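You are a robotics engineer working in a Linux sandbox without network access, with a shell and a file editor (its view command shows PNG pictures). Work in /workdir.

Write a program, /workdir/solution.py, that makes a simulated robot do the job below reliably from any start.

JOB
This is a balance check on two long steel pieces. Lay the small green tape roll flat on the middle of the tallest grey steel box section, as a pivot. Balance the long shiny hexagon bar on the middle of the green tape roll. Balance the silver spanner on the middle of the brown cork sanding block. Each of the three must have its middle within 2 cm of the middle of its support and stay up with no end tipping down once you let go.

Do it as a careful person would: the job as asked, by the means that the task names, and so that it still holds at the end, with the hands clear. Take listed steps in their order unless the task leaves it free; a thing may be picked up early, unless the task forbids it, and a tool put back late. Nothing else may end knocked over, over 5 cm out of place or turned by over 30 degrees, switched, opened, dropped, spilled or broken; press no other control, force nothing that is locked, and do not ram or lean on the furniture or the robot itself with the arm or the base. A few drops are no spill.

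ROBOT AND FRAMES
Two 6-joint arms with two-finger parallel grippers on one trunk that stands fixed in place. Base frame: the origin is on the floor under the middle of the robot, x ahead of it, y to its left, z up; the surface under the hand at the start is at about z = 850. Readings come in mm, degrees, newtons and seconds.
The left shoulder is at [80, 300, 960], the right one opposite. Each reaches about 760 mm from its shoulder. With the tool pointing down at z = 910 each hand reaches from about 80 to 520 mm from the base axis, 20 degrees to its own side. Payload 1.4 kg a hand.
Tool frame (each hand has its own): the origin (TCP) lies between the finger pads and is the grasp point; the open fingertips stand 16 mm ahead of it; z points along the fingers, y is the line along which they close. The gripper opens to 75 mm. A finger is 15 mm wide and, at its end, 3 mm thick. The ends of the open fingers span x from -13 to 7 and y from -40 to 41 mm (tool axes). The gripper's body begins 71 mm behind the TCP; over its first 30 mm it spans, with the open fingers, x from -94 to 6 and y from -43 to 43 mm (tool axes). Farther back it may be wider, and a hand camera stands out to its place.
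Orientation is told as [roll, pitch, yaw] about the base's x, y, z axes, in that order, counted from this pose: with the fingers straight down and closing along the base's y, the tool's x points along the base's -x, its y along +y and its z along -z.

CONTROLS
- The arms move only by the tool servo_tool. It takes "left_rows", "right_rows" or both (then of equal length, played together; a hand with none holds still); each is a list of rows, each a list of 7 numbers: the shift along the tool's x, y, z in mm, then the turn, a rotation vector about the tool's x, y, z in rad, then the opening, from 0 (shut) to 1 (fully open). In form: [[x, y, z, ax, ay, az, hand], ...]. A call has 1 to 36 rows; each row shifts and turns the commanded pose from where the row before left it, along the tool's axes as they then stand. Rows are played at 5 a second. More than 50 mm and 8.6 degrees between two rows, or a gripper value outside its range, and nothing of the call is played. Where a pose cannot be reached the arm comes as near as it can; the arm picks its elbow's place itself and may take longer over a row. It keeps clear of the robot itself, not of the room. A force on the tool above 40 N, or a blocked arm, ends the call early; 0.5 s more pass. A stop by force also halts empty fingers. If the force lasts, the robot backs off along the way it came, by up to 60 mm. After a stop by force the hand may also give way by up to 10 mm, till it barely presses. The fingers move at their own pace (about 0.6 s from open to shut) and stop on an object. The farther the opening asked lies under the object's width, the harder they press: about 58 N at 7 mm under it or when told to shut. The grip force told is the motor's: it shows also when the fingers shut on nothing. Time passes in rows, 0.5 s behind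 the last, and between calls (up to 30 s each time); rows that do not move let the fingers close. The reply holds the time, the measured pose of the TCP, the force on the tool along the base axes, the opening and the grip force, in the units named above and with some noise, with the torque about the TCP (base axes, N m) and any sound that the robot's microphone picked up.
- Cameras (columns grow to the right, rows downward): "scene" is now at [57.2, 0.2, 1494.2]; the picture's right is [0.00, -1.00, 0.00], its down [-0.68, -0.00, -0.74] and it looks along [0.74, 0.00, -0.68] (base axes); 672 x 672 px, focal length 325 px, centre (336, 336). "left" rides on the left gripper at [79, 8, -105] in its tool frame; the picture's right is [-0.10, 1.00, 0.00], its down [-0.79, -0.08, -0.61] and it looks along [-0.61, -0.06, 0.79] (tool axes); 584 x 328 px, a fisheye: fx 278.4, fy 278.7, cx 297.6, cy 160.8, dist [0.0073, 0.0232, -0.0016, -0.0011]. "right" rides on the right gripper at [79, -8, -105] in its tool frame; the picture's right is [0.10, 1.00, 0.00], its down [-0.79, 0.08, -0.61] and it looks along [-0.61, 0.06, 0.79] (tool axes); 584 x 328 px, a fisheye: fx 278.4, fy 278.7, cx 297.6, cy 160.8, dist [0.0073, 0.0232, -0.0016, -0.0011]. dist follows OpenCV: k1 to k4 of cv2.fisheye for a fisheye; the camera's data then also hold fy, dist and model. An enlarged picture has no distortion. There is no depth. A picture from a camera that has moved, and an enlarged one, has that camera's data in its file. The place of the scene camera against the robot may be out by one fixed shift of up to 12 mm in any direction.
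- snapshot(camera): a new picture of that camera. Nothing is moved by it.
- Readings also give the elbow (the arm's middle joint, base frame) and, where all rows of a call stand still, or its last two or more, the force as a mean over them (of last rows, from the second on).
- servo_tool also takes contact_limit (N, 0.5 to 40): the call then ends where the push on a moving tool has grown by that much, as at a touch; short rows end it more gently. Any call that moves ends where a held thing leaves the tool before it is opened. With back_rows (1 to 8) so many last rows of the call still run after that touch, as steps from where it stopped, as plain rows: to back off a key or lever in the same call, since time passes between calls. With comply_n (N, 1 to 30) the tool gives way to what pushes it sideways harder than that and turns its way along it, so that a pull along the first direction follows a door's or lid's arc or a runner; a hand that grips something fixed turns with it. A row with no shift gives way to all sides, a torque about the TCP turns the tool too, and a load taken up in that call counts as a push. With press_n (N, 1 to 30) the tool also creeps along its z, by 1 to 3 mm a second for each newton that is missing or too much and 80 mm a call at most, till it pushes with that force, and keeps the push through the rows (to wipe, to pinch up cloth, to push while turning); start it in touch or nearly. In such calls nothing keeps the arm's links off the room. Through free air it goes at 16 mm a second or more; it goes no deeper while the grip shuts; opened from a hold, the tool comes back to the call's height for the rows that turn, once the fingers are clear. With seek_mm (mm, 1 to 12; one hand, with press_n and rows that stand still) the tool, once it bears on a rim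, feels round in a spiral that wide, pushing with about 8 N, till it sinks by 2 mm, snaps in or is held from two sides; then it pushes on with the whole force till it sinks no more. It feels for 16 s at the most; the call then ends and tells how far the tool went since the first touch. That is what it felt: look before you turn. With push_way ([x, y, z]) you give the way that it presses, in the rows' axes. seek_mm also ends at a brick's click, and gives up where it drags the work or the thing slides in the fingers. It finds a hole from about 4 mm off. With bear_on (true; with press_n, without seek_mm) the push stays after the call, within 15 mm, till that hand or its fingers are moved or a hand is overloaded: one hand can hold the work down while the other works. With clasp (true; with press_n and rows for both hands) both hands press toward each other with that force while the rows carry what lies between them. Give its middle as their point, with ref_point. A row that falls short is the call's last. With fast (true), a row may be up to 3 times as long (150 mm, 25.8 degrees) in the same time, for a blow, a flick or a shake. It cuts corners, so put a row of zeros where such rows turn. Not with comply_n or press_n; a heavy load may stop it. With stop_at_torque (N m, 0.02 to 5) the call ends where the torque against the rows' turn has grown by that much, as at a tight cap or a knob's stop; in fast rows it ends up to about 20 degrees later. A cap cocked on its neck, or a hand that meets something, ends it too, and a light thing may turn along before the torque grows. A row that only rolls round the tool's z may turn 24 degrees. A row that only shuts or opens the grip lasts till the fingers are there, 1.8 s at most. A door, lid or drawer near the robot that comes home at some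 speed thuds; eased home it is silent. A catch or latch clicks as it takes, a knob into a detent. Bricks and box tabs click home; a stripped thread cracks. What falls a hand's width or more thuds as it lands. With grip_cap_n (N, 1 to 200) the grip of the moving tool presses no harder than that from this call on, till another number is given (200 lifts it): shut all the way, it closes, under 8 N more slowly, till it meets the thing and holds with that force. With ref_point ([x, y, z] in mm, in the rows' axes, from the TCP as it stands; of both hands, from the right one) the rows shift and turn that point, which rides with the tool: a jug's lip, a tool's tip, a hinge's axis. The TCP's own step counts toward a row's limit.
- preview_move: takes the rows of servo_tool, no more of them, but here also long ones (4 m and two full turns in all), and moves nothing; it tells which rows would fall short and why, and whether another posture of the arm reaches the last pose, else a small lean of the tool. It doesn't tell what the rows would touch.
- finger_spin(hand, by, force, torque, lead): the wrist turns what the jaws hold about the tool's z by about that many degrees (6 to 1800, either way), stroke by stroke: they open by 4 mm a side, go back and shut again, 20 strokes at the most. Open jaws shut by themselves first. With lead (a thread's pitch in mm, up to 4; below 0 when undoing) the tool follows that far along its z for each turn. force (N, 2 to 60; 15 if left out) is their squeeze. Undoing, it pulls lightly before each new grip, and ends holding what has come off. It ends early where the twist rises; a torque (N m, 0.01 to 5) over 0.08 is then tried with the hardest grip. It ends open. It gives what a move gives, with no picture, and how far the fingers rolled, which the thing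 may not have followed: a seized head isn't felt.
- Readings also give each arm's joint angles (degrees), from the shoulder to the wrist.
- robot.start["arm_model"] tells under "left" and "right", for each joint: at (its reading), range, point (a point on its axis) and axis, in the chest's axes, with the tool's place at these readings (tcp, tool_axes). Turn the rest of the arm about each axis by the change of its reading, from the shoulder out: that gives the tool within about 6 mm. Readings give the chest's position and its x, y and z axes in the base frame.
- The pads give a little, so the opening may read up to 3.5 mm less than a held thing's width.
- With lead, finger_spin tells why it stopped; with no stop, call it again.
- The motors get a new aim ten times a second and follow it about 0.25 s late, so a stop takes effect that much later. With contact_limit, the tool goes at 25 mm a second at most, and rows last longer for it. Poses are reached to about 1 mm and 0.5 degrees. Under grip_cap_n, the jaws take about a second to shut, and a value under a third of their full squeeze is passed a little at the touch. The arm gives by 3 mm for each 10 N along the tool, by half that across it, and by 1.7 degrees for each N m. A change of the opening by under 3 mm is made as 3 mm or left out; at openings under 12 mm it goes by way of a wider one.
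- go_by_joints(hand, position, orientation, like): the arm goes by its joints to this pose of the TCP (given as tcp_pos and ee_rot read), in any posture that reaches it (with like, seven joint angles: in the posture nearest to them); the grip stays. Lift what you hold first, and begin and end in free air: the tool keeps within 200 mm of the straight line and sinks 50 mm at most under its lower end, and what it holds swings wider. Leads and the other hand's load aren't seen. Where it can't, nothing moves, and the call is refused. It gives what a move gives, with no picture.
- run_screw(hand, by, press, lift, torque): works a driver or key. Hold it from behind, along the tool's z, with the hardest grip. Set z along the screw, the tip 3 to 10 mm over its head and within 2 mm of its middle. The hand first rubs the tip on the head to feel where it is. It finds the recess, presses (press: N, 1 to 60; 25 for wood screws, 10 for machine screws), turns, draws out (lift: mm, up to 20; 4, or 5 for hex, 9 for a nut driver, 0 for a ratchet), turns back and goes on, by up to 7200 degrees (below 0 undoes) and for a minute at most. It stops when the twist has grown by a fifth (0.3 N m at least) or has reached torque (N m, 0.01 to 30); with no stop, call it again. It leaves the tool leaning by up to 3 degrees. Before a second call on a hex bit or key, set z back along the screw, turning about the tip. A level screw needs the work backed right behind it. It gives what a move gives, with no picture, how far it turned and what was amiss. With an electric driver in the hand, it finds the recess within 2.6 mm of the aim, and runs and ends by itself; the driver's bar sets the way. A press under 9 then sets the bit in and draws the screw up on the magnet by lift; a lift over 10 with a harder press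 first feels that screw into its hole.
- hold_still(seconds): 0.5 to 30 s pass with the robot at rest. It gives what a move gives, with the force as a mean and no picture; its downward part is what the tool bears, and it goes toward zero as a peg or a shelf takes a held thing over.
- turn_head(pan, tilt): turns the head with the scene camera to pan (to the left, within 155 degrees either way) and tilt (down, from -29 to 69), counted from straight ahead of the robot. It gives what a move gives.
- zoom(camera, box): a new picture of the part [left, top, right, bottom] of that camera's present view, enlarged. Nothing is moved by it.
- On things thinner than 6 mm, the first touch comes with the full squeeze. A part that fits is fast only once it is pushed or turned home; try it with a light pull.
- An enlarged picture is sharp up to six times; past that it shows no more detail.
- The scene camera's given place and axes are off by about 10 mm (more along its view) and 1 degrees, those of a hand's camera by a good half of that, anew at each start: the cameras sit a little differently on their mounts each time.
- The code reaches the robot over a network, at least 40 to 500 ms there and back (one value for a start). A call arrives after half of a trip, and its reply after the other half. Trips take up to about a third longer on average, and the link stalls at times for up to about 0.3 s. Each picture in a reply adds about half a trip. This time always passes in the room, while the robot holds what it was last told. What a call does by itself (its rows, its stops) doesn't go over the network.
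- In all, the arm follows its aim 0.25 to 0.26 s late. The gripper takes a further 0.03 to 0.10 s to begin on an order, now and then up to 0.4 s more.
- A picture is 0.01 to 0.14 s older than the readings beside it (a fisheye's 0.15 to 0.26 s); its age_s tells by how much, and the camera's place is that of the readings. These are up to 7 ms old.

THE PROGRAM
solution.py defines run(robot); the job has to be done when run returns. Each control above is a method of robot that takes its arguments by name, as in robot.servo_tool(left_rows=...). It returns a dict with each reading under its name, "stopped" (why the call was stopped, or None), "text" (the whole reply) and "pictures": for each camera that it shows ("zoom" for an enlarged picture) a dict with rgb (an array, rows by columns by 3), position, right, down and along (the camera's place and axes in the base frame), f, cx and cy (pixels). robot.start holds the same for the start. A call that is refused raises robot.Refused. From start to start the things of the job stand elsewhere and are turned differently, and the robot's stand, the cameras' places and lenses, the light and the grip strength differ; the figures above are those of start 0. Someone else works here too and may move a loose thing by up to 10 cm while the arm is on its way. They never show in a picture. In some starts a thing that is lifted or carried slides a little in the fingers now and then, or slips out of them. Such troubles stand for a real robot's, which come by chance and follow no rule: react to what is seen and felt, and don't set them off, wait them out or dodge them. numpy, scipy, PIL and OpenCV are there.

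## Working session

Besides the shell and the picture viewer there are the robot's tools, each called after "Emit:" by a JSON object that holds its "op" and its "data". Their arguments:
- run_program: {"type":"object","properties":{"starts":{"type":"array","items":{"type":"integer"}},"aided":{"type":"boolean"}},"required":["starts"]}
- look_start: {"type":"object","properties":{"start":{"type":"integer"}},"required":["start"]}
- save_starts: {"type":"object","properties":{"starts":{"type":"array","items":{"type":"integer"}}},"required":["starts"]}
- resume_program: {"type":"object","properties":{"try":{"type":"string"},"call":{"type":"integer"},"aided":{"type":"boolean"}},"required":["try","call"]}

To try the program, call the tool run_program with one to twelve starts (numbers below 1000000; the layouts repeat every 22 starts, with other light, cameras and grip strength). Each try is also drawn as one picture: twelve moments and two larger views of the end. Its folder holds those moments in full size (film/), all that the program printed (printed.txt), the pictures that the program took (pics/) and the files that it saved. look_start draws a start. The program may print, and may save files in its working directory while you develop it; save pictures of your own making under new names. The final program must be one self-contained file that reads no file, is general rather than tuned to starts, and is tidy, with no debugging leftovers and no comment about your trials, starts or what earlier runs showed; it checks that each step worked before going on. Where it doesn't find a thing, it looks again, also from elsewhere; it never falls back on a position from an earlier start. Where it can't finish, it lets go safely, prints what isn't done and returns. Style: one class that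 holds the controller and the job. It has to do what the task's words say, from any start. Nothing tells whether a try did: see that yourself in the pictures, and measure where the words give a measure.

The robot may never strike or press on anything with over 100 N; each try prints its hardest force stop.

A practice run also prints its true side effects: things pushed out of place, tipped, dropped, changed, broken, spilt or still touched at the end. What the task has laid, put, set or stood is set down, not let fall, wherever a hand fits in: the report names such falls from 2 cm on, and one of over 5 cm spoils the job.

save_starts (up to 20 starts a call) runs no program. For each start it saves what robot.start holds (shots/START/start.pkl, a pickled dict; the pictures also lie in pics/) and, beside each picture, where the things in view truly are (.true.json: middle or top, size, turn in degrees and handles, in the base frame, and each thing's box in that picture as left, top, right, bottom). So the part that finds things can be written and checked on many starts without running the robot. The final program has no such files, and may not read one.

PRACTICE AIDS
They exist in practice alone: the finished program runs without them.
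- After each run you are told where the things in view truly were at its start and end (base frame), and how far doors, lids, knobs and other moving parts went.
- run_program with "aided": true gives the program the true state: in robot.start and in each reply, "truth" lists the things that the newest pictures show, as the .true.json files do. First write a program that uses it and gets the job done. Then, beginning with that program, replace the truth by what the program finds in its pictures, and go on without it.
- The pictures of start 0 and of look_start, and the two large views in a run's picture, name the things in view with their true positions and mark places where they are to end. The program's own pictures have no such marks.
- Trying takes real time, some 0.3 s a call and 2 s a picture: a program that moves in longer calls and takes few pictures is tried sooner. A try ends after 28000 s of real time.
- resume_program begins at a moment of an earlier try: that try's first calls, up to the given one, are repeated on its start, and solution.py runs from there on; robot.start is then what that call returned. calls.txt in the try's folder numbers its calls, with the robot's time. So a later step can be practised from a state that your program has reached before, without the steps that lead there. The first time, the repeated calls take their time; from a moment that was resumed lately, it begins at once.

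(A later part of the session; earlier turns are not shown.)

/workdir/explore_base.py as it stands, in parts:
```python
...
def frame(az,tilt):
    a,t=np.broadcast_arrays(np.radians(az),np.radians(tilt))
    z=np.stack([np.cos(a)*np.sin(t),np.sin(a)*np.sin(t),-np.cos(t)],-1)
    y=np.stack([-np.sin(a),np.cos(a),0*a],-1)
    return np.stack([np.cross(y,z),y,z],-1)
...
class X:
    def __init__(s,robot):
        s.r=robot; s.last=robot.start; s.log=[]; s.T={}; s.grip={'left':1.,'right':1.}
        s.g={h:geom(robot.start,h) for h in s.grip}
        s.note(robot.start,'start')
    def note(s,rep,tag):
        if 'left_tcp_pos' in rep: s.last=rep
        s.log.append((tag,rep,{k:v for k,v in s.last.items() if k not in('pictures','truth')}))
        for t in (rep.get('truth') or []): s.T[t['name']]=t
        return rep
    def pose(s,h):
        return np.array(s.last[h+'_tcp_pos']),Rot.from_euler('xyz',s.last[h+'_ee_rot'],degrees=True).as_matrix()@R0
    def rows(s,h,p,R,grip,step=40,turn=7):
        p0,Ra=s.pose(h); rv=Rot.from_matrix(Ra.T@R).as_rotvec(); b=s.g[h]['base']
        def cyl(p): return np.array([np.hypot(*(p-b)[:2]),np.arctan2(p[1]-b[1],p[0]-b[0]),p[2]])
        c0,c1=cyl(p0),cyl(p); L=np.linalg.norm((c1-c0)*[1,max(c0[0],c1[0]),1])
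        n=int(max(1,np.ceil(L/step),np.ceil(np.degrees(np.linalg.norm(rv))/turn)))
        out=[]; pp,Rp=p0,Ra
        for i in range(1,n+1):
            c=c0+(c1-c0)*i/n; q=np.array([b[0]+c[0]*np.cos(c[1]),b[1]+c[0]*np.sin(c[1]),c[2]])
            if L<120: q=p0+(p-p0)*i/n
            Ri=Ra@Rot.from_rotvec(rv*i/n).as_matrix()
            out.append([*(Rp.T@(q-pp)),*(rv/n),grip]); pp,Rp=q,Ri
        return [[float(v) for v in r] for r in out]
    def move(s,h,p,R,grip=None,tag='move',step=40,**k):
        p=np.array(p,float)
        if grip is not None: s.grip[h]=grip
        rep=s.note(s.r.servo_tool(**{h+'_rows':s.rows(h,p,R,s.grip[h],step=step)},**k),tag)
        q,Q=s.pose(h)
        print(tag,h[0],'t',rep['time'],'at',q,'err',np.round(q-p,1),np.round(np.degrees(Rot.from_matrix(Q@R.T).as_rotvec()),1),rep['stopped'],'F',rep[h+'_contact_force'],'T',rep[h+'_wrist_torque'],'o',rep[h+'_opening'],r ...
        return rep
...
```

```bash
cd /workdir && cut -c1-260 runs/005_start0/printed.txt | grep -v "^cal\|^park\|tall box" | sed 's/the force on the tool changed by as much as was asked; the commanded pose now lies on the row.s line, as far along as the tool got/TOUCH/' | sed "s/'size': \[[^]]*\], //" | head -105
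```

```text
move l t 1.4 at [397.9 301.5 984.9] err [ 2.1  2.  -5.1] [ 0.1  0.6 -0.1] None F [5.1, -1.1, -0.2] T [0.01, -0.01, 0.05] o 75.1 0.0 m 11 []
move r t 6.2 at [ 396.1 -302.3  985. ] err [-0.1 -1.4 -5. ] [ 0.1  1.1 -0.1] None F [-3.4, 1.5, -3.1] T [-0.01, -0.02, -0.08] o 75.1 0.1 m 11 []
move l t 64.6 at [464.7 233.9 999.9] err [-5.3  3.9 -0.1] [0.3 0.1 0.2] None F [-3.6, 1.2, -1.3] T [-0.03, 0.0, -0.06] o 75.1 0.0 m 22 []
move l t 66.3 at [469.6 230.  900.7] err [-0.4  0.   0.7] [ 0.5 -0.3  0.2] None F [-4.8, 1.1, -1.2] T [0.06, 0.02, 0.01] o 75.1 0.0 m 13 []
above l t 67.6 at [472.1 229.7 884.8] err [ 2.1 -0.3  4.8] [-0.1 -0.4 -0.3] None F [0.2, -0.4, 1.1] T [0.04, 0.06, 0.02] o 75.1 0.0 m 17 []
again l t 69.7 at [469.1 230.3 874.6] err [-0.9  0.3 -5.4] [0.  0.1 0. ] None F [0.0, -1.0, 1.0] T [0.0, 0.05, 0.01] o 75.1 0.0 m 17 []
touch0 l t 72.4 at [469.6 230.5 867.1] err [-0.4  0.5  7.1] [-0.1  0.4  0.1] stopped in row 8 (left hand): TOUCH F [-4.9, 1.1, -0.6] T 
[469.7, 230.7, 867.1] [-2.5, 0.5, -0.1] [0.02, -0.03, 0.01]
above l t 75.5 at [472.5 231.8 877. ] err [ 2.5  1.8 -3. ] [-0.3  1.1  0.3] None F [6.7, 0.8, 0.5] T [-0.05, 0.08, -0.04] o 75.1 0.0 m 41 []
again l t 76.8 at [468.1 230.9 878.6] err [-1.9  0.9 -1.4] [ 0.2  0.3 -0. ] None F [4.3, -1.3, 0.4] T [-0.04, 0.02, 0.04] o 75.1 0.0 m 41 []
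touch15 l t 78.5 at [469.4 230.4 875.6] err [-0.6  0.4 15.6] [ 0.1 -0.1  0. ] stopped in row 4 (left hand): TOUCH F [4.1, -1.3, 0.4] T 
[468.8, 230.4, 873.8] [4.3, 0.2, 0.2] [-0.01, 0.02, -0.03]
above l t 81.7 at [471.4 229.7 880.5] err [ 1.4 -0.3  0.5] [-0.2 -0.  -0.1] None F [5.1, -0.6, 0.4] T [-0.03, 0.09, -0.03] o 75.1 0.0 m 61 []
again l t 83.0 at [470.  229.3 880. ] err [ 0.  -0.7  0. ] [ 0.2  0.1 -0.2] None F [4.6, -0.5, -0.6] T [-0.01, 0.0, -0.08] o 75.1 0.1 m 61 []
touch30 l t 86.1 at [471.5 229.8 867.7] err [ 1.5 -0.2  7.7] [-0.1 -1.1  0. ] None F [4.3, 0.0, 1.3] T [-0.01, 0.13, -0.07] o 75.1 0.0 m 59 []
[469.8, 230.2, 865.3] [0.6, -0.1, 1.5] [0.02, 0.09, -0.02]
above l t 89.0 at [469.4 231.8 874.8] err [-0.6  1.8 -5.2] [0.1 0.7 0.2] None F [4.6, -1.6, 0.0] T [-0.03, 0.04, 0.06] o 75.1 0.1 m 49 []
again l t 90.3 at [470.1 230.4 878.8] err [ 0.1  0.4 -1.2] [ 0.2  0.1 -0. ] None F [5.8, 0.4, -1.5] T [0.0, 0.12, -0.07] o 75.1 0.1 m 49 []
touch40 l t 93.4 at [471.7 228.9 869.7] err [ 1.7 -1.1  9.7] [ 0.2 -0.8 -0.2] None F [-0.4, 1.1, 1.5] T [0.01, 0.08, 0.0] o 75.1 0.0 m 47 []
[471.7, 228.9, 869.7] [-0.7, -0.2, 1.7] [-0.01, 0.06, 0.02]
above l t 96.3 at [467.1 230.3 870. ] err [ -2.9   0.3 -10. ] [-0.1  1.2  0. ] None F [-1.5, 0.9, -1.4] T [-0.02, -0.04, -0.03] o 75.1 0.0 m 44 []
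again l t 97.5 at [468.8 230.4 876.9] err [-1.2  0.4 -3.1] [-0.2  0.2  0.1] None F [0.6, 0.0, -3.3] T [-0.05, -0.09, -0.01] o 75.1 0.0 m 44 []
touch45 l t 100.3 at [475.2 229.6 874.2] err [ 5.2 -0.4 14.2] [-0.3 -1.4  0.2] None F [-0.1, -0.3, 3.1] T [0.0, 0.12, 0.01] o 75.1 0.2 m 41 []
[475.2, 229.5, 874.2] [0.1, 0.9, 3.2] [-0.01, 0.1, 0.01]
time: 100.3
left_tcp_pos: [475.2, 229.6, 874.2]
left_ee_rot: [-0.4, -46.4, 0.5]
left_contact_force: [-0.1, -0.3, 3.1]
left_wrist_torque: [0.0, 0.12, 0.01]
left_opening: 75.1
left_grasp_force: 0.2
left_joint angles: [12.1, 11.8, 0.0, 127.4, -5.0, 98.7, 8.7]
left_elbow: [131.9, 284.0, 1218.1]
right_tcp_pos: [141.3, -523.6, 1006.1]
right_ee_rot: [0.8, -9.7, -70.1]
right_contact_force: [-0.3, 0.1, 0.1]
right_wrist_torque: [0.01, -0.03, 0.01]
right_opening: 75.1
right_grasp_force: 0.0
right_joint angles: [-70.6, -6.5, 0.0, 103.9, 72.9, 89.1, -0.5]
right_elbow: [57.1, -291.0, 1222.0]
left joints allow a turn about the tool's z of: [130.0, -110.0]
chest position: [0.1, -0.0, 960.0]
chest axes: [[1.0, 0.0, 0.0], [0.0, 1.0, 0.0], [0.0, 0.0, 1.0]]
head pan, tilt: [0.1, 50.0]
move l t 103.7 at [418.5 231.5 989.6] err [ -1.5   1.5 -10.4] [ 0.7  0.9 -0.3] None F [-0.3, 0.4, -2.8] T [0.02, -0.13, 0.02] o 75.1 0.0 m 40 []
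move l t 107.3 at [ 381.1  101.8 1035.2] err [1.1 1.8 5.2] [ 0.1 -1.1  0.4] None F [-3.3, 0.7, -3.6] T [-0.01, -0.07, 0.04] o 75.1 0.1 m 20 []
move l t 111.8 at [ 419.1  224.4 1001.5] err [-0.9 -5.6  1.5] [-0.6 -0.5 -0.9] None F [-1.3, -0.8, -0.1] T [-0.02, 0.06, -0.02] o 75.1 0.1 m 40 []
hi r t 119.5 at [ 408.5 -264.5 1008.7] err [-2.5 -1.2 -1.3] [0.1 0.3 0.4] None F [-3.6, -1.0, -3.4] T [0.02, 0.01, 0.08] o 75.1 0.1 m 41 []
hover r t 121.1 at [ 415.6 -264.8  932.8] err [ 4.6 -1.5  5.2] [-0.2 -0.6  0.2] None F [1.7, -0.8, 2.1] T [0.01, 0.1, 0.08] o 75.1 0.1 m 50 []
near r t 124.2 at [ 437.5 -259.   884.5] err [ 0.2  1.5 -0.7] [ 0.1 -0.2 -0.4] None F [-4.6, -0.1, 0.5] T [-0.02, -0.04, -0.03] o 75.1 0.2 m 50 []
down r t 127.0 at [ 443.9 -259.5  867.9] err [-4.  -0.1 -0.4] [ 0.1  0.2 -0.3] None F [-2.0, -0.1, 0.5] T [0.0, 0.09, -0.03] o 75.1 0.1 m 50 []
jaw r t 129.3 [ 444.8 -259.   867.3] F [-2.5, -0.4, 0.5] T [0.01, 0.01, 0.01] o 61.2 20.5 None
   TRUE {'name': 'insulating tape', 'centre': [452.0, -257.0, 860.0], 'yaw': 130.0, 'tilt': 0, 'foot_top_z': [850.0, 869.0]}
lift r t 131.7 at [ 425.5 -261.1  893.2] err [-1.3  0.5 -9. ] [-0.2  1.5 -0.2] None F [0.7, 0.8, -3.4] T [0.01, -0.06, -0.01] o 61.2 20.7 m 50 []
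   TRUE {'name': 'insulating tape', 'centre': [432.0, -259.0, 885.0], 'yaw': 130.0, 'tilt': 1, 'foot_top_z': [874.0, 895.0]}
up r t 134.4 at [ 408.  -263.3 1000.3] err [-3.  -0.   0.3] [-0.2 -0.   0.1] None F [1.2, -0.3, -2.7] T [0.01, -0.07, -0.02] o 61.2 21.7 m 43 []
over r t 137.0 at [ 585.4 -286.1 1006.9] err [ 1.1  1.3 11.7] [ 0.1 -1.3  0.3] None F [-12.8, -0.6, -5.9] T [0.0, -0.04, -0.06] o 61.2 21.1 m 26 []
   TRUE {'name': 'insulating tape', 'centre': [593.0, -284.0, 999.0], 'yaw': 126.0, 'tilt': 1, 'foot_top_z': [989.0, 1009.0]}
low r t 140.3 at [ 593.9 -286.8  959.6] err [-1.   0.3  3.3] [0.2 0.  0. ] None F [-8.9, 0.6, -3.1] T [-0.01, -0.05, -0.03] o 61.2 20.7 m 36 []
set r t 141.9 at [ 593.3 -286.7  961.5] err [-1.6  0.4 19.2] [ 0.1  0.1 -0. ] stopped in row 3 (right hand): TOUCH F [-5.1, 0.5, -1.1] 
   TRUE {'name': 'insulating tape', 'centre': [600.0, -284.0, 953.0], 'yaw': 126.0, 'tilt': 0, 'foot_top_z': [943.0, 963.0]}
jaw r t 145.6 [ 593.2 -285.8  961.6] F [1.2, 0.3, 0.3] T [0.0, -0.02, -0.01] o 75.1 0.0 None
   TRUE {'name': 'insulating tape', 'centre': [601.0, -284.0, 939.0], 'yaw': 126.0, 'tilt': 0, 'foot_top_z': [930.0, 949.0]}
off r t 147.4 at [ 598.4 -287.5  976.4] err [ 3.5 -0.4  3.1] [ 0.1 -0.7 -0. ] None F [-8.0, 1.5, -1.6] T [-0.02, -0.08, -0.09] o 75.1 0.1 m 28 []
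off r t 149.0 at [ 565.1 -287.2 1013.1] err [  2.    0.7 -11.1] [0.1 1.3 0.1] None F [-10.1, -0.7, -5.9] T [0.04, -0.07, 0.07] o 75.1 0.0 m 26 []
   TRUE {'name': 'insulating tape', 'centre': [601.0, -284.0, 939.0], 'yaw': 126.0, 'tilt': 0, 'foot_top_z': [930.0, 949.0]}
hi r t 160.8 at [ 533.1   -7.8 1018.8] err [ 11.6 -43.8   8.8] [ 1.9  0.7 -3. ] None F [-2.6, -2.2, 0.4] T [0.09, -0.05, 0.06] o 36.5 0.1 m -11 ['right hand out of reach, approached as far as the arm can']
hover r t 162.4 at [520.2  31.4 916.2] err [-1.3 -4.6 -5.2] [-0.5  0.8  0.1] None F [-6.1, -7.3, -1.1] T [0.03, 0.04, 0.02] o 36.5 0.0 m 28 []
near r t 165.2 at [550.3  35.4 878.9] err [-3.3 -0.6 -4.2] [-0.4  0.4 -0.6] None F [-5.9, -3.9, -0.6] T [-0.03, 0.14, -0.09] o 36.5 0.0 m 18 []
down r t 167.4 at [552.9  37.1 876.8] err [-13.6   1.1   9. ] [-0.4 -0.  -0.2] stopped in row 3 (right hand): TOUCH F [3.1, 2.1, 0.0] T
jaw r t 170.0 [552.2  36.1 877.9] F [-3.1, -3.8, -1.9] T [0.02, -0.07, -0.04] o 0.0 43.9 None
   TRUE {'name': 'hexagon bar', 'centre': [572.0, 40.0, 857.0], 'yaw': 0.0, 'tilt': 30, 'foot_top_z': [847.0, 867.0]}
lift r t 172.1 at [543.5  35.4 895.9] err [ 2.8 -0.6 -2.5] [ 0.1 -0.2 -0.1] None F [6.8, 5.9, 1.2] T [-0.03, -0.09, 0.06] o 0.0 44.8 m 23 []
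   TRUE {'name': 'hexagon bar', 'centre': [572.0, 40.0, 857.0], 'yaw': 0.0, 'tilt': 30, 'foot_top_z': [847.0, 867.0]}
up r t 174.9 at [ 523.7   36.4 1000.7] err [2.2 0.4 0.7] [ 1.4 -1.3  0.2] None F [-1.5, -2.1, 0.7] T [0.04, -0.05, 0.08] o 0.0 44.2 m -6 ['right hand out of reach, approached as far as the arm can']
over r t 178.7 at [ 581.3 -285.  1002.8] err [-1.3 -0.5 -9.3] [-0.9  2.  -0.6] None F [5.9, 0.5, 2.5] T [0.03, 0.1, -0.08] o 0.0 45.1 m 44 []
   TRUE {'name': 'hexagon bar', 'centre': [572.0, 40.0, 857.0], 'yaw': 0.0, 'tilt': 30, 'foot_top_z': [847.0, 867.0]}
   TRUE {'name': 'insulating tape', 'centre': [601.0, -284.0, 939.0], 'yaw': 126.0, 'tilt': 0, 'foot_top_z': [930.0, 949.0]}
low r t 181.8 at [ 594.6 -283.1  984.1] err [-0.9  1.1  9.3] [-0.1 -1.1  0.3] None F [1.4, 0.1, 3.5] T [-0.05, 0.13, -0.04] o 0.0 44.4 m 51 []
set r t 183.3 at [ 594.6 -283.4  983.9] err [-0.9  0.8 23.1] [-0.1 -1.1  0.3] stopped in row 3 (right hand): TOUCH F [-1.9, 0.6, -0.9] 
   TRUE {'name': 'hexagon bar', 'centre': [572.0, 40.0, 857.0], 'yaw': 0.0, 'tilt': 30, 'foot_top_z': [847.0, 867.0]}
   TRUE {'name': 'insulating tape', 'centre': [601.0, -284.0, 939.0], 'yaw': 126.0, 'tilt': 0, 'foot_top_z': [930.0, 949.0]}
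jaw r t 186.5 [ 594.  -283.8  985.5] F [-6.0, 1.6, -0.9] T [-0.03, -0.05, -0.02] o 38.0 0.0 None
   TRUE {'name': 'hexagon bar', 'centre': [572.0, 40.0, 857.0], 'yaw': 0.0, 'tilt': 30, 'foot_top_z': [847.0, 867.0]}
   TRUE {'name': 'insulating tape', 'centre': [601.0, -284.0, 939.0], 'yaw': 126.0, 'tilt': 0, 'foot_top_z': [930.0, 949.0]}
off r t 188.4 at [ 596.4 -284.1  994.3] err [0.9 0.1 2.5] [-0.1 -0.6  0.2] None F [-7.8, -0.8, -2.5] T [0.04, -0.05, -0.02] o 38.0 0.0 m 47 []
off r t 189.8 at [ 562.3 -286.7 1032.5] err [ 5.4 -1.4 -5.2] [0.2 0.4 0.1] None F [7.3, 1.2, 3.0] T [-0.03, -0.09, -0.02] o 38.0 0.1 m 40 []
   TRUE {'name': 'hexagon bar', 'centre': [572.0, 40.0, 857.0], 'yaw': 0.0, 'tilt': 30, 'foot_top_z': [847.0, 867.0]}
   TRUE {'name': 'insulating tape', 'centre': [601.0, -284.0, 939.0], 'yaw': 126.0, 'tilt': 0, 'foot_top_z': [930.0, 949.0]}
hi l t 200.8 at [ 567.   144.  1012.4] err [-2.1 39.8  2.4] [-1.1  0.3  2.5] None F [-2.6, 1.8, 0.3] T [-0.05, -0.02, -0.04] o 38.0 0.1 m -12 ['left hand out of reach, approached as far as the arm can']
hover l t 202.5 at [565.  110.2 921.2] err [-4.1  6.  -7.1] [0.7 1.4 0.5] None F [-2.1, 3.3, -1.6] T [0.03, 0.12, -0.08] o 38.0 0.0 m 26 []
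near l t 205.4 at [595.1  99.4 891.8] err [ 0.3 -6.6  6.3] [ 0.1 -0.5  0.2] None F [-4.8, 2.1, -0.7] T [0.03, 0.04, 0.03] o 38.0 0.0 m 21 []
down l t 208.6 at [605.7 104.2 875.5] err [ 0.6 -2.5  7.2] [-0.5 -0.8 -0.3] None F [-5.1, 0.5, 1.6] T [0.04, 0.08, 0.05] o 38.0 0.0 m 17 []
jaw l t 210.3 [606.1 104.  874.1] F [-4.7, 1.5, -0.2] T [0.04, -0.02, 0.02] o 0.0 44.5 None
   TRUE {'name': 'spanner', 'centre': [609.0, 107.0, 854.0], 'yaw': 4.0, 'tilt': 1, 'foot_top_z': [848.0, 859.0]}
lift l t 212.8 at [588.7 108.4 888.2] err [  4.2   3.1 -14.4] [ 0.3  0.7 -0.3] None F [0.5, -0.1, -1.2] T [-0.02, -0.13, -0.04] o 0.0 44.5 m 24 []
   TRUE {'name': 'spanner', 'centre': [608.0, 107.0, 854.0], 'yaw': 4.0, 'tilt': 1, 'foot_top_z': [848.0, 859.0]}
up l t 215.5 at [566.8 104.8 999.2] err [-2.3  0.6 -0.8] [-0.5 -0.9  0. ] None F [-3.0, 1.5, 0.2] T [-0.01, -0.08, 0.0] o 0.0 43.7 m -7 ['left hand out of reach, approached as far as the arm can']
over l t 219.1 at [540.5 401.7 935.6] err [-4.6 -2.3 -9.9] [0.5 1.7 0.4] None F [7.9, 0.7, 1.2] T [0.0, 0.07, 0.05] o 0.0 44.1 m 45 []
   TRUE {'name': 'spanner', 'centre': [608.0, 107.0, 854.0], 'yaw': 4.0, 'tilt': 1, 'foot_top_z': [848.0, 859.0]}
   TRUE {'name': 'sanding block', 'centre': [559.0, 407.0, 865.0], 'yaw': -115.0, 'tilt': 0, 'foot_top_z': [850.0, 880.0]}
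low l t 222.2 at [556.3 406.6 919.2] err [ 1.2  0.4 12.9] [ 0.  -1.2 -0.1] None F [-2.3, -1.7, 1.1] T [-0.01, 0.1, 0.03] o 0.0 44.6 m 52 []
set l t 224.9 at [557.  407.3 901.9] err [1.9 1.1 9.6] [-0.1 -0.4 -0. ] stopped in row 9 (left hand): TOUCH F [-5.5, -0.4, -2.8] T [0.0
   TRUE {'name': 'spanner', 'centre': [608.0, 107.0, 854.0], 'yaw': 4.0, 'tilt': 1, 'foot_top_z': [848.0, 859.0]}
```

```bash
cd /workdir && python3 - <<'E'
s=open('explore_base.py').read()
s=s.replace("s.note(robot.start,'start')","s.note(robot.start,'start'); s.cmd={h:s.pose(h) for h in s.grip}")
s=s.replace("p0,Ra=s.pose(h); rv=","p0,Ra=s.cmd[h]; rv=")
s=s.replace("        q,Q=s.pose(h)\n        print(tag","        q,Q=s.pose(h); s.cmd[h]=(p,R)\n        print(tag")
s=s.replace("rep['stopped'],'F',rep[h+'_contact_force'],'T',rep[h+'_wrist_torque'],'o'","(rep['stopped'] or '')[:17],'F',rep[h+'_contact_force'],'o'")
s+='''    def hold(s,h,t=0.5):
        rep=s.note(s.r.hold_still(seconds=t),'hold'); q,Q=s.pose(h); p,R=s.cmd[h]
        print('    hold t',rep['time'],'at',q,'err',np.round(q-p,1),np.round(np.degrees(Rot.from_matrix(Q@R.T).as_rotvec()),1),'F',rep[h+'_contact_force'],'T',rep[h+'_wrist_torque'])
'''
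open('explore_base.py','w').write(s)
E
cat explore_base.py > solution.py && cat >> solution.py <<'E'
def run(robot):
    x=X(robot); h='left'
    def mv(p,t,az=0,n=2,**k):
        x.move(h,p,frame(az,t),**k)
        for i in range(n): x.hold(h)
    p,R=x.pose(h); x.hold(h)
    mv([p[0],p[1],980],10,n=4)
    mv([470,230,900],0,n=3)
    mv([470,230,880],30,step=10)
    mv([470,230,876],30,step=2)
    mv([473,230,876],30)
    mv([470,232,878],30)
    mv([600,230,950],35,n=3)
    mv([620,230,890],35,step=10,n=3)
    for z in (880,875,872,870,868,866,864,862,860,858): mv([620,230,z],35,step=2,n=1)
    mv([470,230,900],0)
    for z in (875,870,868,866,864,862,860): mv([470,230,z],0,step=2,n=1)
    mv([470,230,890],45)
    for z in (880,877,874,872,870,868,866,864): mv([470,230,z],45,step=2,n=1)
    mv([470,230,900],30)
    mv([470,230,880],30,step=5)
    mv([470,230,850],30,step=2,contact_limit=12)
    print(x.log[-3][1]['text'])
E
```

```text
(no output)
```

Emit:
{"op": "run_program", "data": {"starts": [0]}}

```text
start 0: the program ran to its end; ended at 149 s after 95 calls; force stops 0; side effects: none; picture: runs/006_start0/film.png
truly, at the start (base frame, mm): insulating tape middle [452.0, -259.0, 859.0], turned 129.0 degrees; tall box section middle [599.0, -287.0, 890.0], turned -47.0 degrees; spanner middle [609.0, 107.0, 854.0], turned 4.0 degrees; sanding block middle [559.0, 407.0, 865.0], turned -115.0 degrees; hexagon bar middle [572.0, 36.0, 858.0], turned 0.0 degrees; square tube middle [700.0, -460.0, 870.0], turned -90.0 degrees; yellow arm clamp pad middle [749.0, -300.0, 912.0], slid to 0.0 (shut -20.0, open 48.0); yellow arm clamp screw middle [743.0, -300.0, 1097.0], turned to 0.0 degrees (shut -1800.0, open 4320.0); black tube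 clamp pad middle [746.0, 100.0, 951.0], slid to 0.0 (shut -10.0, open 48.0); black tube clamp head middle [744.0, 100.0, 995.0], turned to 0.0 degrees (shut -170.0, open 170.0); scale stop middle [800.0, 400.0, 862.0], turned -90.0 degrees; marker pen middle [740.0, 560.0, 859.0], turned -20.0 degrees; yellow arm clamp arm middle [824.0, -300.0, 969.0], slid to -0.0 (shut -88.0, open 64.0)
truly, at the end (base frame, mm): insulating tape middle [452.0, -259.0, 859.0], turned 129.0 degrees; tall box section middle [599.0, -287.0, 890.0], turned -47.0 degrees; spanner middle [609.0, 107.0, 854.0], turned 4.0 degrees; sanding block middle [559.0, 407.0, 865.0], turned -115.0 degrees; hexagon bar middle [572.0, 36.0, 858.0], turned 0.0 degrees; black tube clamp pad middle [746.0, 100.0, 951.0], slid to 0.0 (shut -10.0, open 48.0); black tube clamp head middle [744.0, 100.0, 995.0], turned to 0.0 degrees (shut -170.0, open 170.0); square tube middle [700.0, -460.0, 870.0], turned -90.0 degrees; yellow arm clamp pad middle [749.0, -300.0, 912.0], slid to 0.0 (shut -20.0, open 48.0); scale stop middle [800.0, 400.0, 862.0], turned -90.0 degrees; black tube clamp screw middle [739.0, 100.0, 1127.0], turned to 0.0 degrees (shut -900.0, open 4320.0); yellow arm clamp screw middle [743.0, -300.0, 1097.0], turned to 0.0 degrees (shut -1800.0, open 4320.0); marker pen middle [740.0, 560.0, 859.0], turned -20.0 degrees; yellow arm clamp arm middle [824.0, -300.0, 969.0], slid to -0.0 (shut -88.0, open 64.0); aluminium locating pin middle [900.0, 300.0, 860.0], turned -90.0 degrees; black tube clamp arm middle [873.0, 100.0, 1000.0], slid to 0.0 (shut -106.0, open 64.0)
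truly, parts that move: yellow arm clamp pad slides from -20 (shut) to 48 (open) mm: 0 at the start, 0 to 0 on the way, 0 at the end; yellow arm clamp screw turns from -1800 (shut) to 4320 (open) degrees: 0 at the start, 0 to 0 on the way, 0 at the end; black tube clamp pad slides from -10 (shut) to 48 (open) mm: 0 at the start, 0 to 0 on the way, 0 at the end; black tube clamp head turns from -170 (shut) to 170 (open) degrees: 0 at the start, 0 to 0 on the way, 0 at the end; yellow arm clamp arm slides from -88 (shut) to 64 (open) mm: -0 at the start, -0 to -0 on the way, -0 at the end; black tube clamp screw turns from -900 (shut) to 4320 (open) degrees: 0 at the start, 0 to 0 on the way, 0 at the end; black tube clamp arm slides from -106 (shut) to 64 (open) mm: 0 at the start, 0 to 0 on the way, 0 at the end
 [-0.1 -1.2  0.7] [-0.4 -0.3  0.2]  F [0.8, -0.5, 2.3] o 75.1 0.1 m 42 []
    hold t 126.5 at [470.3 228.6 868.2] err [ 0.3 -1.4  0.2] [-0.4 -0.3  0.2] F [0.7, 0.0, 1.7] T [-0.01, 0.05, 0.0]
move l t 127.7 at [470.5 228.8 865.8] err [ 0.5 -1.2 -0.2] [-0.4 -0.3  0.2]  F [-1.5, 0.3, 1.8] o 75.1 0.2 m 42 []
    hold t 129.1 at [470.4 228.7 865.9] err [ 0.4 -1.3 -0.1] [-0.4 -0.3  0.2] F [-0.1, -0.8, 1.4] T [-0.03, 0.1, 0.0]
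move l t 130.3 at [470.  228.2 863.1] err [ 0.  -1.8 -0.9] [-0.4 -0.3  0.2]  F [0.8, 0.4, 2.3] o 75.1 0.1 m 42 []
    hold t 131.8 at [470.  228.2 863.2] err [ 0.  -1.8 -0.8] [-0.4 -0.3  0.2] F [0.3, 1.0, 2.4] T [0.01, 0.08, -0.01]
move l t 133.4 at [466.1 228.6 896.2] err [-3.9 -1.4 -3.8] [ 0.2 -0.2 -0.2]  F [-7.8, 1.0, -1.4] o 75.1 0.2 m 60 []
    hold t 134.9 at [465.9 228.6 896.1] err [-4.1 -1.4 -3.9] [ 0.2 -0.1 -0.2] F [-3.8, 0.9, -0.8] T [0.02, -0.1, -0.03]
    hold t 136.4 at [465.9 228.6 896.1] err [-4.1 -1.4 -3.9] [ 0.2 -0.1 -0.2] F [-3.0, -0.4, -0.5] T [0.07, -0.06, -0.04]
move l t 138.2 at [470.6 227.5 881.1] err [ 0.6 -2.5  1.1] [ 0.1 -0.5 -0. ]  F [0.1, -1.1, 3.6] o 75.1 0.0 m 61 []
    hold t 139.7 at [470.5 227.4 881.3] err [ 0.5 -2.6  1.3] [ 0.1 -0.5 -0. ] F [0.3, -1.0, 1.8] T [0.05, 0.05, -0.04]
    hold t 141.2 at [470.5 227.4 881.3] err [ 0.5 -2.6  1.3] [ 0.1 -0.5 -0. ] F [0.3, 0.0, 1.7] T [0.08, 0.04, 0.04]
move l t 145.2 at [470.5 227.1 863.1] err [ 0.5 -2.9 13.1] [-0.  -0.5 -0.2]  F [-1.5, 0.5, 9.4] o 74.8 0.0 m 58 []
    hold t 146.7 at [470.5 227.1 863.1] err [ 0.5 -2.9 13.1] [-0.  -0.5 -0.2] F [-2.2, 0.4, 9.9] T [-0.33, 0.02, -0.12]
    hold t 148.3 at [470.5 227.1 863.1] err [ 0.5 -2.9 13.1] [-0.  -0.5 -0.2] F [-1.1, 0.7, 8.7] T [-0.26, 0.09, -0.12]
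time: 145.2
left_tcp_pos: [470.5, 227.1, 863.1]
left_ee_rot: [0.0, -30.5, -0.2]
left_contact_force: [-1.5, 0.5, 9.4]
left_wrist_torque: [-0.34, 0.05, -0.11]
left_opening: 74.8
left_grasp_force: 0.0
left_joint angles: [11.3, 19.9, 0.0, 111.1, 19.0, 95.7, 9.6]
left_elbow: [167.9, 278.1, 1208.0]
right_tcp_pos: [396.2, -301.0, 884.0]
right_ee_rot: [0.3, 0.2, 0.0]
right_contact_force: [0.5, 0.2, 0.3]
right_wrist_torque: [0.02, -0.01, 0.02]
right_opening: 75.1
right_grasp_force: 0.2
right_joint angles: [-0.3, 26.8, 0.0, 93.4, 60.0, 89.7, -0.3]
right_elbow: [199.0, -301.0, 1195.9]
left joints allow a turn about the tool's z of: [130.0, -110.0]
chest position: [-0.1, -0.0, 960.0]
chest axes: [[1.0, 0.0, 0.0003], [0.0, 1.0, 0.0], [-0.0003, 0.0, 1.0]]
head pan, tilt: [0.1, 42.5]
```

```bash
cd /workdir && cut -c1-170 runs/006_start0/printed.txt | sed 's/ o 75.*//' | head -125
```

```text
    hold t 1.3 at [395.8 299.3 886.5] err [ 0.  -0.2 -0.1] [0. 0. 0.] F [0.4, -0.6, 0.4] T [0.02, 0.0, -0.02]
move l t 2.9 at [397.1 301.1 975. ] err [ 1.3  1.6 -5. ] [ 0.1  0.8 -0.2]  F [-4.5, -1.2, -4.1]
    hold t 4.4 at [396.7 301.4 975.8] err [ 0.9  1.9 -4.2] [ 0.1  0.8 -0.2] F [0.7, -0.5, -1.4] T [0.01, 0.01, 0.04]
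    hold t 5.9 at [396.7 301.4 975.8] err [ 0.9  1.9 -4.2] [ 0.1  0.8 -0.2] F [2.5, 0.1, -0.7] T [-0.03, 0.01, 0.02]
    hold t 7.4 at [396.7 301.4 975.8] err [ 0.9  1.9 -4.2] [ 0.1  0.8 -0.2] F [2.1, -0.3, -0.4] T [0.01, -0.02, 0.0]
    hold t 8.9 at [396.7 301.4 975.8] err [ 0.9  1.9 -4.2] [ 0.1  0.8 -0.2] F [1.9, 0.2, -1.8] T [0.0, 0.0, 0.02]
move l t 10.7 at [469.6 233.9 901.5] err [-0.4  3.9  1.5] [ 0.  -0.3  0.1]  F [-10.2, 2.9, -3.3]
    hold t 12.2 at [469.7 233.8 901.5] err [-0.3  3.8  1.5] [ 0.  -0.4  0.1] F [-7.4, 1.1, -1.1] T [0.01, -0.03, -0.01]
    hold t 13.7 at [469.7 233.8 901.5] err [-0.3  3.8  1.5] [ 0.  -0.4  0.1] F [-6.9, 1.5, -2.5] T [-0.01, -0.05, -0.02]
    hold t 15.2 at [469.7 233.8 901.5] err [-0.3  3.8  1.5] [ 0.  -0.4  0.1] F [-6.7, 2.1, -1.4] T [0.0, -0.06, -0.01]
move l t 17.2 at [470.8 230.9 877. ] err [ 0.8  0.9 -3. ] [ 0.1  0.5 -0.1]  F [6.4, -0.5, -0.6]
    hold t 18.6 at [470.7 230.9 876.8] err [ 0.7  0.9 -3.2] [ 0.   0.6 -0.1] F [4.3, -1.2, 0.3] T [-0.02, 0.06, 0.01]
    hold t 20.1 at [470.7 230.9 876.8] err [ 0.7  0.9 -3.2] [ 0.   0.6 -0.1] F [4.6, 0.0, -0.5] T [-0.02, 0.07, -0.08]
move l t 21.4 at [469.7 230.7 874.7] err [-0.3  0.7 -1.3] [ 0.1  0.6 -0.2]  F [3.9, -0.7, 0.1]
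    hold t 22.9 at [469.7 230.7 874.7] err [-0.3  0.7 -1.3] [ 0.1  0.6 -0.2] F [3.4, 0.2, 0.2] T [-0.04, 0.06, -0.05]
    hold t 24.4 at [469.7 230.7 874.7] err [-0.3  0.7 -1.3] [ 0.1  0.6 -0.2] F [2.8, -1.4, -0.4] T [-0.03, 0.06, -0.04]
move l t 26.4 at [474.2 230.6 878.7] err [1.2 0.6 2.7] [0. 0. 0.]  F [-3.8, 1.0, -0.6]
    hold t 28.0 at [474.4 230.5 879. ] err [1.4 0.5 3. ] [-0.1 -0.1 -0.1] F [-4.1, 1.2, -0.4] T [-0.02, -0.01, 0.01]
    hold t 29.5 at [474.4 230.5 879. ] err [1.4 0.5 3. ] [-0.1 -0.1 -0.1] F [-3.2, 1.2, -0.4] T [-0.02, -0.02, -0.03]
move l t 30.7 at [474.4 231.1 879.2] err [ 4.4 -0.9  1.2] [-0.1 -0.1  0. ]  F [3.1, -0.5, 0.2]
    hold t 32.2 at [474.3 231.3 879. ] err [ 4.3 -0.7  1. ] [-0.1 -0.1  0. ] F [2.3, -1.4, 0.2] T [-0.02, -0.05, 0.04]
    hold t 33.6 at [474.3 231.3 879. ] err [ 4.3 -0.7  1. ] [-0.1 -0.1  0. ] F [3.9, -0.5, 0.3] T [0.0, -0.02, -0.02]
move l t 35.9 at [603.6 230.3 953.6] err [3.6 0.3 3.6] [ 0.1 -0.4 -0. ]  F [-9.0, 0.3, -2.6]
    hold t 37.3 at [603.6 230.3 953.8] err [3.6 0.3 3.8] [ 0.1 -0.4 -0. ] F [-3.1, -0.3, -0.4] T [0.03, -0.01, 0.0]
    hold t 38.8 at [603.6 230.3 953.8] err [3.6 0.3 3.8] [ 0.1 -0.4 -0. ] F [-2.8, -0.8, -0.2] T [0.0, -0.01, -0.01]
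    hold t 40.4 at [603.6 230.3 953.8] err [3.6 0.3 3.8] [ 0.1 -0.4 -0. ] F [-2.5, -0.6, -0.2] T [0.02, -0.03, 0.01]
move l t 42.8 at [622.4 228.8 898.7] err [ 2.4 -1.2  8.7] [ 0.1 -0.3  0.1]  F [-6.2, 0.8, -0.3]
    hold t 44.3 at [622.4 228.7 898.8] err [ 2.4 -1.3  8.8] [ 0.1 -0.3  0.1] F [-3.0, 0.1, 0.7] T [0.03, 0.04, 0.05]
    hold t 45.8 at [622.4 228.7 898.8] err [ 2.4 -1.3  8.8] [ 0.1 -0.3  0.1] F [-2.9, -0.1, 0.4] T [0.05, 0.05, -0.01]
    hold t 47.3 at [622.4 228.7 898.8] err [ 2.4 -1.3  8.8] [ 0.1 -0.3  0.1] F [-3.1, -0.5, 0.9] T [0.04, 0.09, 0.06]
move l t 49.3 at [623.7 228.5 892.1] err [ 3.7 -1.5 12.1] [ 0.  -0.8  0.1]  F [-0.7, -0.6, 1.8]
    hold t 50.9 at [623.7 228.5 892.1] err [ 3.7 -1.5 12.1] [ 0.  -0.8  0.1] F [-1.0, -0.2, 2.5] T [0.03, 0.03, -0.02]
move l t 52.4 at [624.2 228.5 886.1] err [ 4.2 -1.5 11.1] [ 0.  -0.7  0.1]  F [-0.1, 0.0, 1.5]
    hold t 54.0 at [624.2 228.6 886.1] err [ 4.2 -1.4 11.1] [ 0.  -0.7  0.1] F [-0.6, -0.8, 1.5] T [0.02, 0.04, 0.02]
move l t 55.4 at [624.2 228.7 883.8] err [ 4.2 -1.3 11.8] [ 0.  -0.8  0.1]  F [-0.3, 0.3, 2.8]
    hold t 56.9 at [624.2 228.7 883.8] err [ 4.2 -1.3 11.8] [ 0.  -0.8  0.1] F [-0.9, -1.1, 2.5] T [0.03, 0.05, 0.02]
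move l t 58.0 at [624.4 228.7 882.4] err [ 4.4 -1.3 12.4] [ 0.  -0.8  0.1]  F [0.2, -0.3, 1.9]
    hold t 59.5 at [624.4 228.7 882.4] err [ 4.4 -1.3 12.4] [ 0.  -0.8  0.1] F [-0.5, -1.1, 2.4] T [0.01, 0.09, 0.01]
move l t 60.7 at [623.7 228.6 877.5] err [ 3.7 -1.4  9.5] [ 0.  -0.6  0. ]  F [2.0, -0.7, 1.9]
    hold t 62.2 at [623.7 228.7 877.4] err [ 3.7 -1.3  9.4] [ 0.  -0.6  0. ] F [-0.3, -0.3, 1.9] T [0.03, 0.08, 0.03]
move l t 63.4 at [623.7 228.5 876.2] err [ 3.7 -1.5 10.2] [ 0.  -0.7  0.1]  F [-0.4, -0.4, 2.7]
    hold t 64.9 at [623.7 228.5 876.2] err [ 3.7 -1.5 10.2] [ 0.  -0.7  0.1] F [-0.3, -1.2, 2.4] T [0.01, 0.08, 0.0]
move l t 66.1 at [623.7 228.9 875.3] err [ 3.7 -1.1 11.3] [ 0.  -0.7  0.1]  F [0.4, -0.8, 2.1]
    hold t 67.6 at [623.7 228.9 875.4] err [ 3.7 -1.1 11.4] [ 0.  -0.7  0.1] F [0.0, 0.0, 2.3] T [0.02, 0.08, 0.04]
move l t 68.8 at [622.5 229.  871.8] err [ 2.5 -1.   9.8] [ 0.  -0.5  0. ]  F [-0.4, -0.2, 1.7]
    hold t 70.3 at [622.5 229.  871.8] err [ 2.5 -1.   9.8] [ 0.  -0.5  0. ] F [0.9, 0.3, 1.6] T [0.0, 0.06, 0.02]
move l t 71.5 at [622.7 228.9 870.1] err [ 2.7 -1.1 10.1] [ 0.  -0.6  0.1]  F [0.5, -0.1, 1.6]
    hold t 73.0 at [622.7 228.9 870.1] err [ 2.7 -1.1 10.1] [ 0.  -0.6  0.1] F [-0.3, -0.6, 1.4] T [0.05, 0.05, 0.02]
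move l t 74.2 at [622.9 228.9 869.7] err [ 2.9 -1.1 11.7] [ 0.  -0.8  0.1]  F [1.1, 0.8, 2.5]
    hold t 75.7 at [622.9 228.9 869.8] err [ 2.9 -1.1 11.8] [ 0.  -0.8  0.1] F [0.3, -0.6, 2.1] T [0.05, 0.04, 0.03]
move l t 77.7 at [472.8 233.5 898.3] err [ 2.8  3.5 -1.7] [ 0.4  0.5 -0.2]  F [4.3, 0.8, -0.5]
    hold t 79.2 at [472.7 233.7 898.3] err [ 2.7  3.7 -1.7] [ 0.4  0.6 -0.2] F [-0.2, 0.9, -0.9] T [0.02, -0.02, -0.04]
    hold t 80.7 at [472.7 233.7 898.3] err [ 2.7  3.7 -1.7] [ 0.4  0.6 -0.2] F [-0.7, 0.7, -0.1] T [0.0, 0.01, -0.02]
move l t 84.3 at [473.5 231.2 879.4] err [3.5 1.2 4.4] [ 0.3 -0.  -0.2]  F [3.4, -0.4, 0.4]
    hold t 85.8 at [473.5 231.2 879.3] err [3.5 1.2 4.3] [ 0.3 -0.  -0.2] F [2.3, -0.2, 0.3] T [0.07, 0.04, 0.0]
move l t 87.4 at [473.3 231.4 875.8] err [3.3 1.4 5.8] [ 0.3 -0.2 -0.1]  F [5.9, -0.7, 1.7]
    hold t 88.9 at [473.2 231.4 875.7] err [3.2 1.4 5.7] [ 0.3 -0.1 -0.1] F [2.3, -0.4, 1.3] T [0.03, 0.04, -0.05]
move l t 90.0 at [473.5 231.3 875.1] err [3.5 1.3 7.1] [ 0.3 -0.2 -0.2]  F [-2.4, 0.2, 1.1]
    hold t 91.5 at [473.5 231.3 875.2] err [3.5 1.3 7.2] [ 0.3 -0.2 -0.2] F [-1.5, 0.6, -0.4] T [0.06, 0.03, -0.07]
move l t 92.7 at [475.3 231.  874.3] err [5.3 1.  8.3] [ 0.2 -0.6 -0.2]  F [4.7, -0.3, 1.3]
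    hold t 94.2 at [474.6 231.2 873.8] err [4.6 1.2 7.8] [ 0.2 -0.5 -0.1] F [0.9, 0.5, 1.1] T [0.06, 0.03, 0.0]
move l t 96.5 at [472.8 231.2 867.2] err [2.8 1.2 3.2] [ 0.2 -0.7 -0.2]  F [7.3, 1.0, 4.1] o 74.8 0.0 m 21 []
    hold t 98.0 at [472.8 231.2 867.1] err [2.8 1.2 3.1] [ 0.2 -0.7 -0.2] F [6.9, 0.2, 3.7] T [-0.14, 0.02, 0.0]
move l t 99.2 at [472.8 231.2 866.9] err [2.8 1.2 4.9] [ 0.2 -0.7 -0.2]  F [9.0, 0.4, 6.5] o 74.8 0.1 m 21 []
    hold t 100.7 at [472.8 231.2 867. ] err [2.8 1.2 5. ] [ 0.2 -0.7 -0.2] F [8.9, -0.7, 6.3] T [-0.16, 0.12, 0.0]
move l t 102.0 at [472.8 231.2 866.9] err [2.8 1.2 6.9] [ 0.2 -0.8 -0.2]  F [9.5, 0.5, 7.7] o 74.8 0.0 m 21 []
    hold t 103.5 at [472.8 231.2 866.9] err [2.8 1.2 6.9] [ 0.2 -0.8 -0.2] F [8.8, 0.7, 7.2] T [-0.17, 0.1, 0.04]
move l t 105.8 at [469.5 228.4 882.9] err [-0.5 -1.6 -7.1] [-0.5  0.8  0.1]  F [5.7, -0.7, 0.0]
    hold t 107.4 at [469.5 228.3 882.7] err [-0.5 -1.7 -7.3] [-0.5  0.9  0.1] F [4.3, -0.3, -0.6] T [-0.03, 0.02, 0.0]
    hold t 108.9 at [469.5 228.3 882.7] err [-0.5 -1.7 -7.3] [-0.5  0.9  0.1] F [5.0, 0.6, 0.2] T [-0.03, 0.04, -0.01]
move l t 110.8 at [470.4 228.2 880.8] err [ 0.4 -1.8  0.8] [-0.7 -0.   0.1]  F [1.0, 0.4, 1.5]
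    hold t 112.3 at [470.4 228.2 880.8] err [ 0.4 -1.8  0.8] [-0.7 -0.   0.1] F [0.4, 0.4, 1.4] T [-0.09, 0.08, -0.03]
move l t 113.7 at [470.  228.4 877. ] err [ 0.  -1.6  0. ] [-0.6 -0.1  0.2]  F [0.1, 0.1, 2.2]
    hold t 115.2 at [470.  228.4 877.1] err [ 0.  -1.6  0.1] [-0.6 -0.1  0.2] F [1.5, -0.1, 2.7] T [-0.03, 0.1, -0.02]
move l t 116.6 at [471.  228.3 874.3] err [ 1.  -1.7  0.3] [-0.6 -0.1  0.1]  F [0.0, 1.0, 2.3]
    hold t 118.1 at [470.9 228.3 874.4] err [ 0.9 -1.7  0.4] [-0.6 -0.1  0.1] F [0.0, -0.1, 2.2] T [-0.05, 0.08, 0.01]
move l t 119.5 at [470.4 228.1 872. ] err [ 0.4 -1.9  0. ] [-0.4 -0.2  0.2]  F [2.1, 0.7, 2.1]
    hold t 121.0 at [470.4 228.  871.9] err [ 0.4 -2.  -0.1] [-0.4 -0.2  0.2] F [0.2, 1.1, 2.9] T [-0.02, 0.13, -0.03]
move l t 122.2 at [471.1 228.1 870.4] err [ 1.1 -1.9  0.4] [-0.5 -0.3  0.2]  F [0.7, 0.1, 1.8]
    hold t 123.8 at [471.1 228.1 870.5] err [ 1.1 -1.9  0.5] [-0.5 -0.3  0.2] F [0.8, 0.8, 1.4] T [0.0, 0.05, -0.06]
move l t 125.0 at [469.9 228.8 868.7] err [-0.1 -1.2  0.7] [-0.4 -0.3  0.2]  F [0.8, -0.5, 2.3]
    hold t 126.5 at [470.3 228.6 868.2] err [ 0.3 -1.4  0.2] [-0.4 -0.3  0.2] F [0.7, 0.0, 1.7] T [-0.01, 0.05, 0.0]
move l t 127.7 at [470.5 228.8 865.8] err [ 0.5 -1.2 -0.2] [-0.4 -0.3  0.2]  F [-1.5, 0.3, 1.8]
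    hold t 129.1 at [470.4 228.7 865.9] err [ 0.4 -1.3 -0.1] [-0.4 -0.3  0.2] F [-0.1, -0.8, 1.4] T [-0.03, 0.1, 0.0]
move l t 130.3 at [470.  228.2 863.1] err [ 0.  -1.8 -0.9] [-0.4 -0.3  0.2]  F [0.8, 0.4, 2.3]
    hold t 131.8 at [470.  228.2 863.2] err [ 0.  -1.8 -0.8] [-0.4 -0.3  0.2] F [0.3, 1.0, 2.4] T [0.01, 0.08, -0.01]
move l t 133.4 at [466.1 228.6 896.2] err [-3.9 -1.4 -3.8] [ 0.2 -0.2 -0.2]  F [-7.8, 1.0, -1.4]
    hold t 134.9 at [465.9 228.6 896.1] err [-4.1 -1.4 -3.9] [ 0.2 -0.1 -0.2] F [-3.8, 0.9, -0.8] T [0.02, -0.1, -0.03]
    hold t 136.4 at [465.9 228.6 896.1] err [-4.1 -1.4 -3.9] [ 0.2 -0.1 -0.2] F [-3.0, -0.4, -0.5] T [0.07, -0.06, -0.04]
move l t 138.2 at [470.6 227.5 881.1] err [ 0.6 -2.5  1.1] [ 0.1 -0.5 -0. ]  F [0.1, -1.1, 3.6]
    hold t 139.7 at [470.5 227.4 881.3] err [ 0.5 -2.6  1.3] [ 0.1 -0.5 -0. ] F [0.3, -1.0, 1.8] T [0.05, 0.05, -0.04]
    hold t 141.2 at [470.5 227.4 881.3] err [ 0.5 -2.6  1.3] [ 0.1 -0.5 -0. ] F [0.3, 0.0, 1.7] T [0.08, 0.04, 0.04]
move l t 145.2 at [470.5 227.1 863.1] err [ 0.5 -2.9 13.1] [-0.  -0.5 -0.2]  F [-1.5, 0.5, 9.4] o 74.8 0.0 m 58 []
    hold t 146.7 at [470.5 227.1 863.1] err [ 0.5 -2.9 13.1] [-0.  -0.5 -0.2] F [-2.2, 0.4, 9.9] T [-0.33, 0.02, -0.12]
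    hold t 148.3 at [470.5 227.1 863.1] err [ 0.5 -2.9 13.1] [-0.  -0.5 -0.2] F [-1.1, 0.7, 8.7] T [-0.26, 0.09, -0.12]
time: 145.2
left_tcp_pos: [470.5, 227.1, 863.1]
left_ee_rot: [0.0, -30.5, -0.2]
left_contact_force: [-1.5, 0.5, 9.4]
left_wrist_torque: [-0.34, 0.05, -0.11]
left_opening: 74.8
left_grasp_force: 0.0
left_joint angles: [11.3, 19.9, 0.0, 111.1, 19.0, 95.7, 9.6]
left_elbow: [167.9, 278.1, 1208.0]
right_tcp_pos: [396.2, -301.0, 884.0]
right_ee_rot: [0.3, 0.2, 0.0]
right_contact_force: [0.5, 0.2, 0.3]
right_wrist_torque: [0.02, -0.01, 0.02]
right_opening: 75.1
right_grasp_force: 0.2
right_joint angles: [-0.3, 26.8, 0.0, 93.4, 60.0, 89.7, -0.3]
right_elbow: [199.0, -301.0, 1195.9]
left joints allow a turn about the tool's z of: [130.0, -110.0]
chest position: [-0.1, -0.0, 960.0]
chest axes: [[1.0, 0.0, 0.0003], [0.0, 1.0, 0.0], [-0.0003, 0.0, 1.0]]
head pan, tilt: [0.1, 42.5]
```

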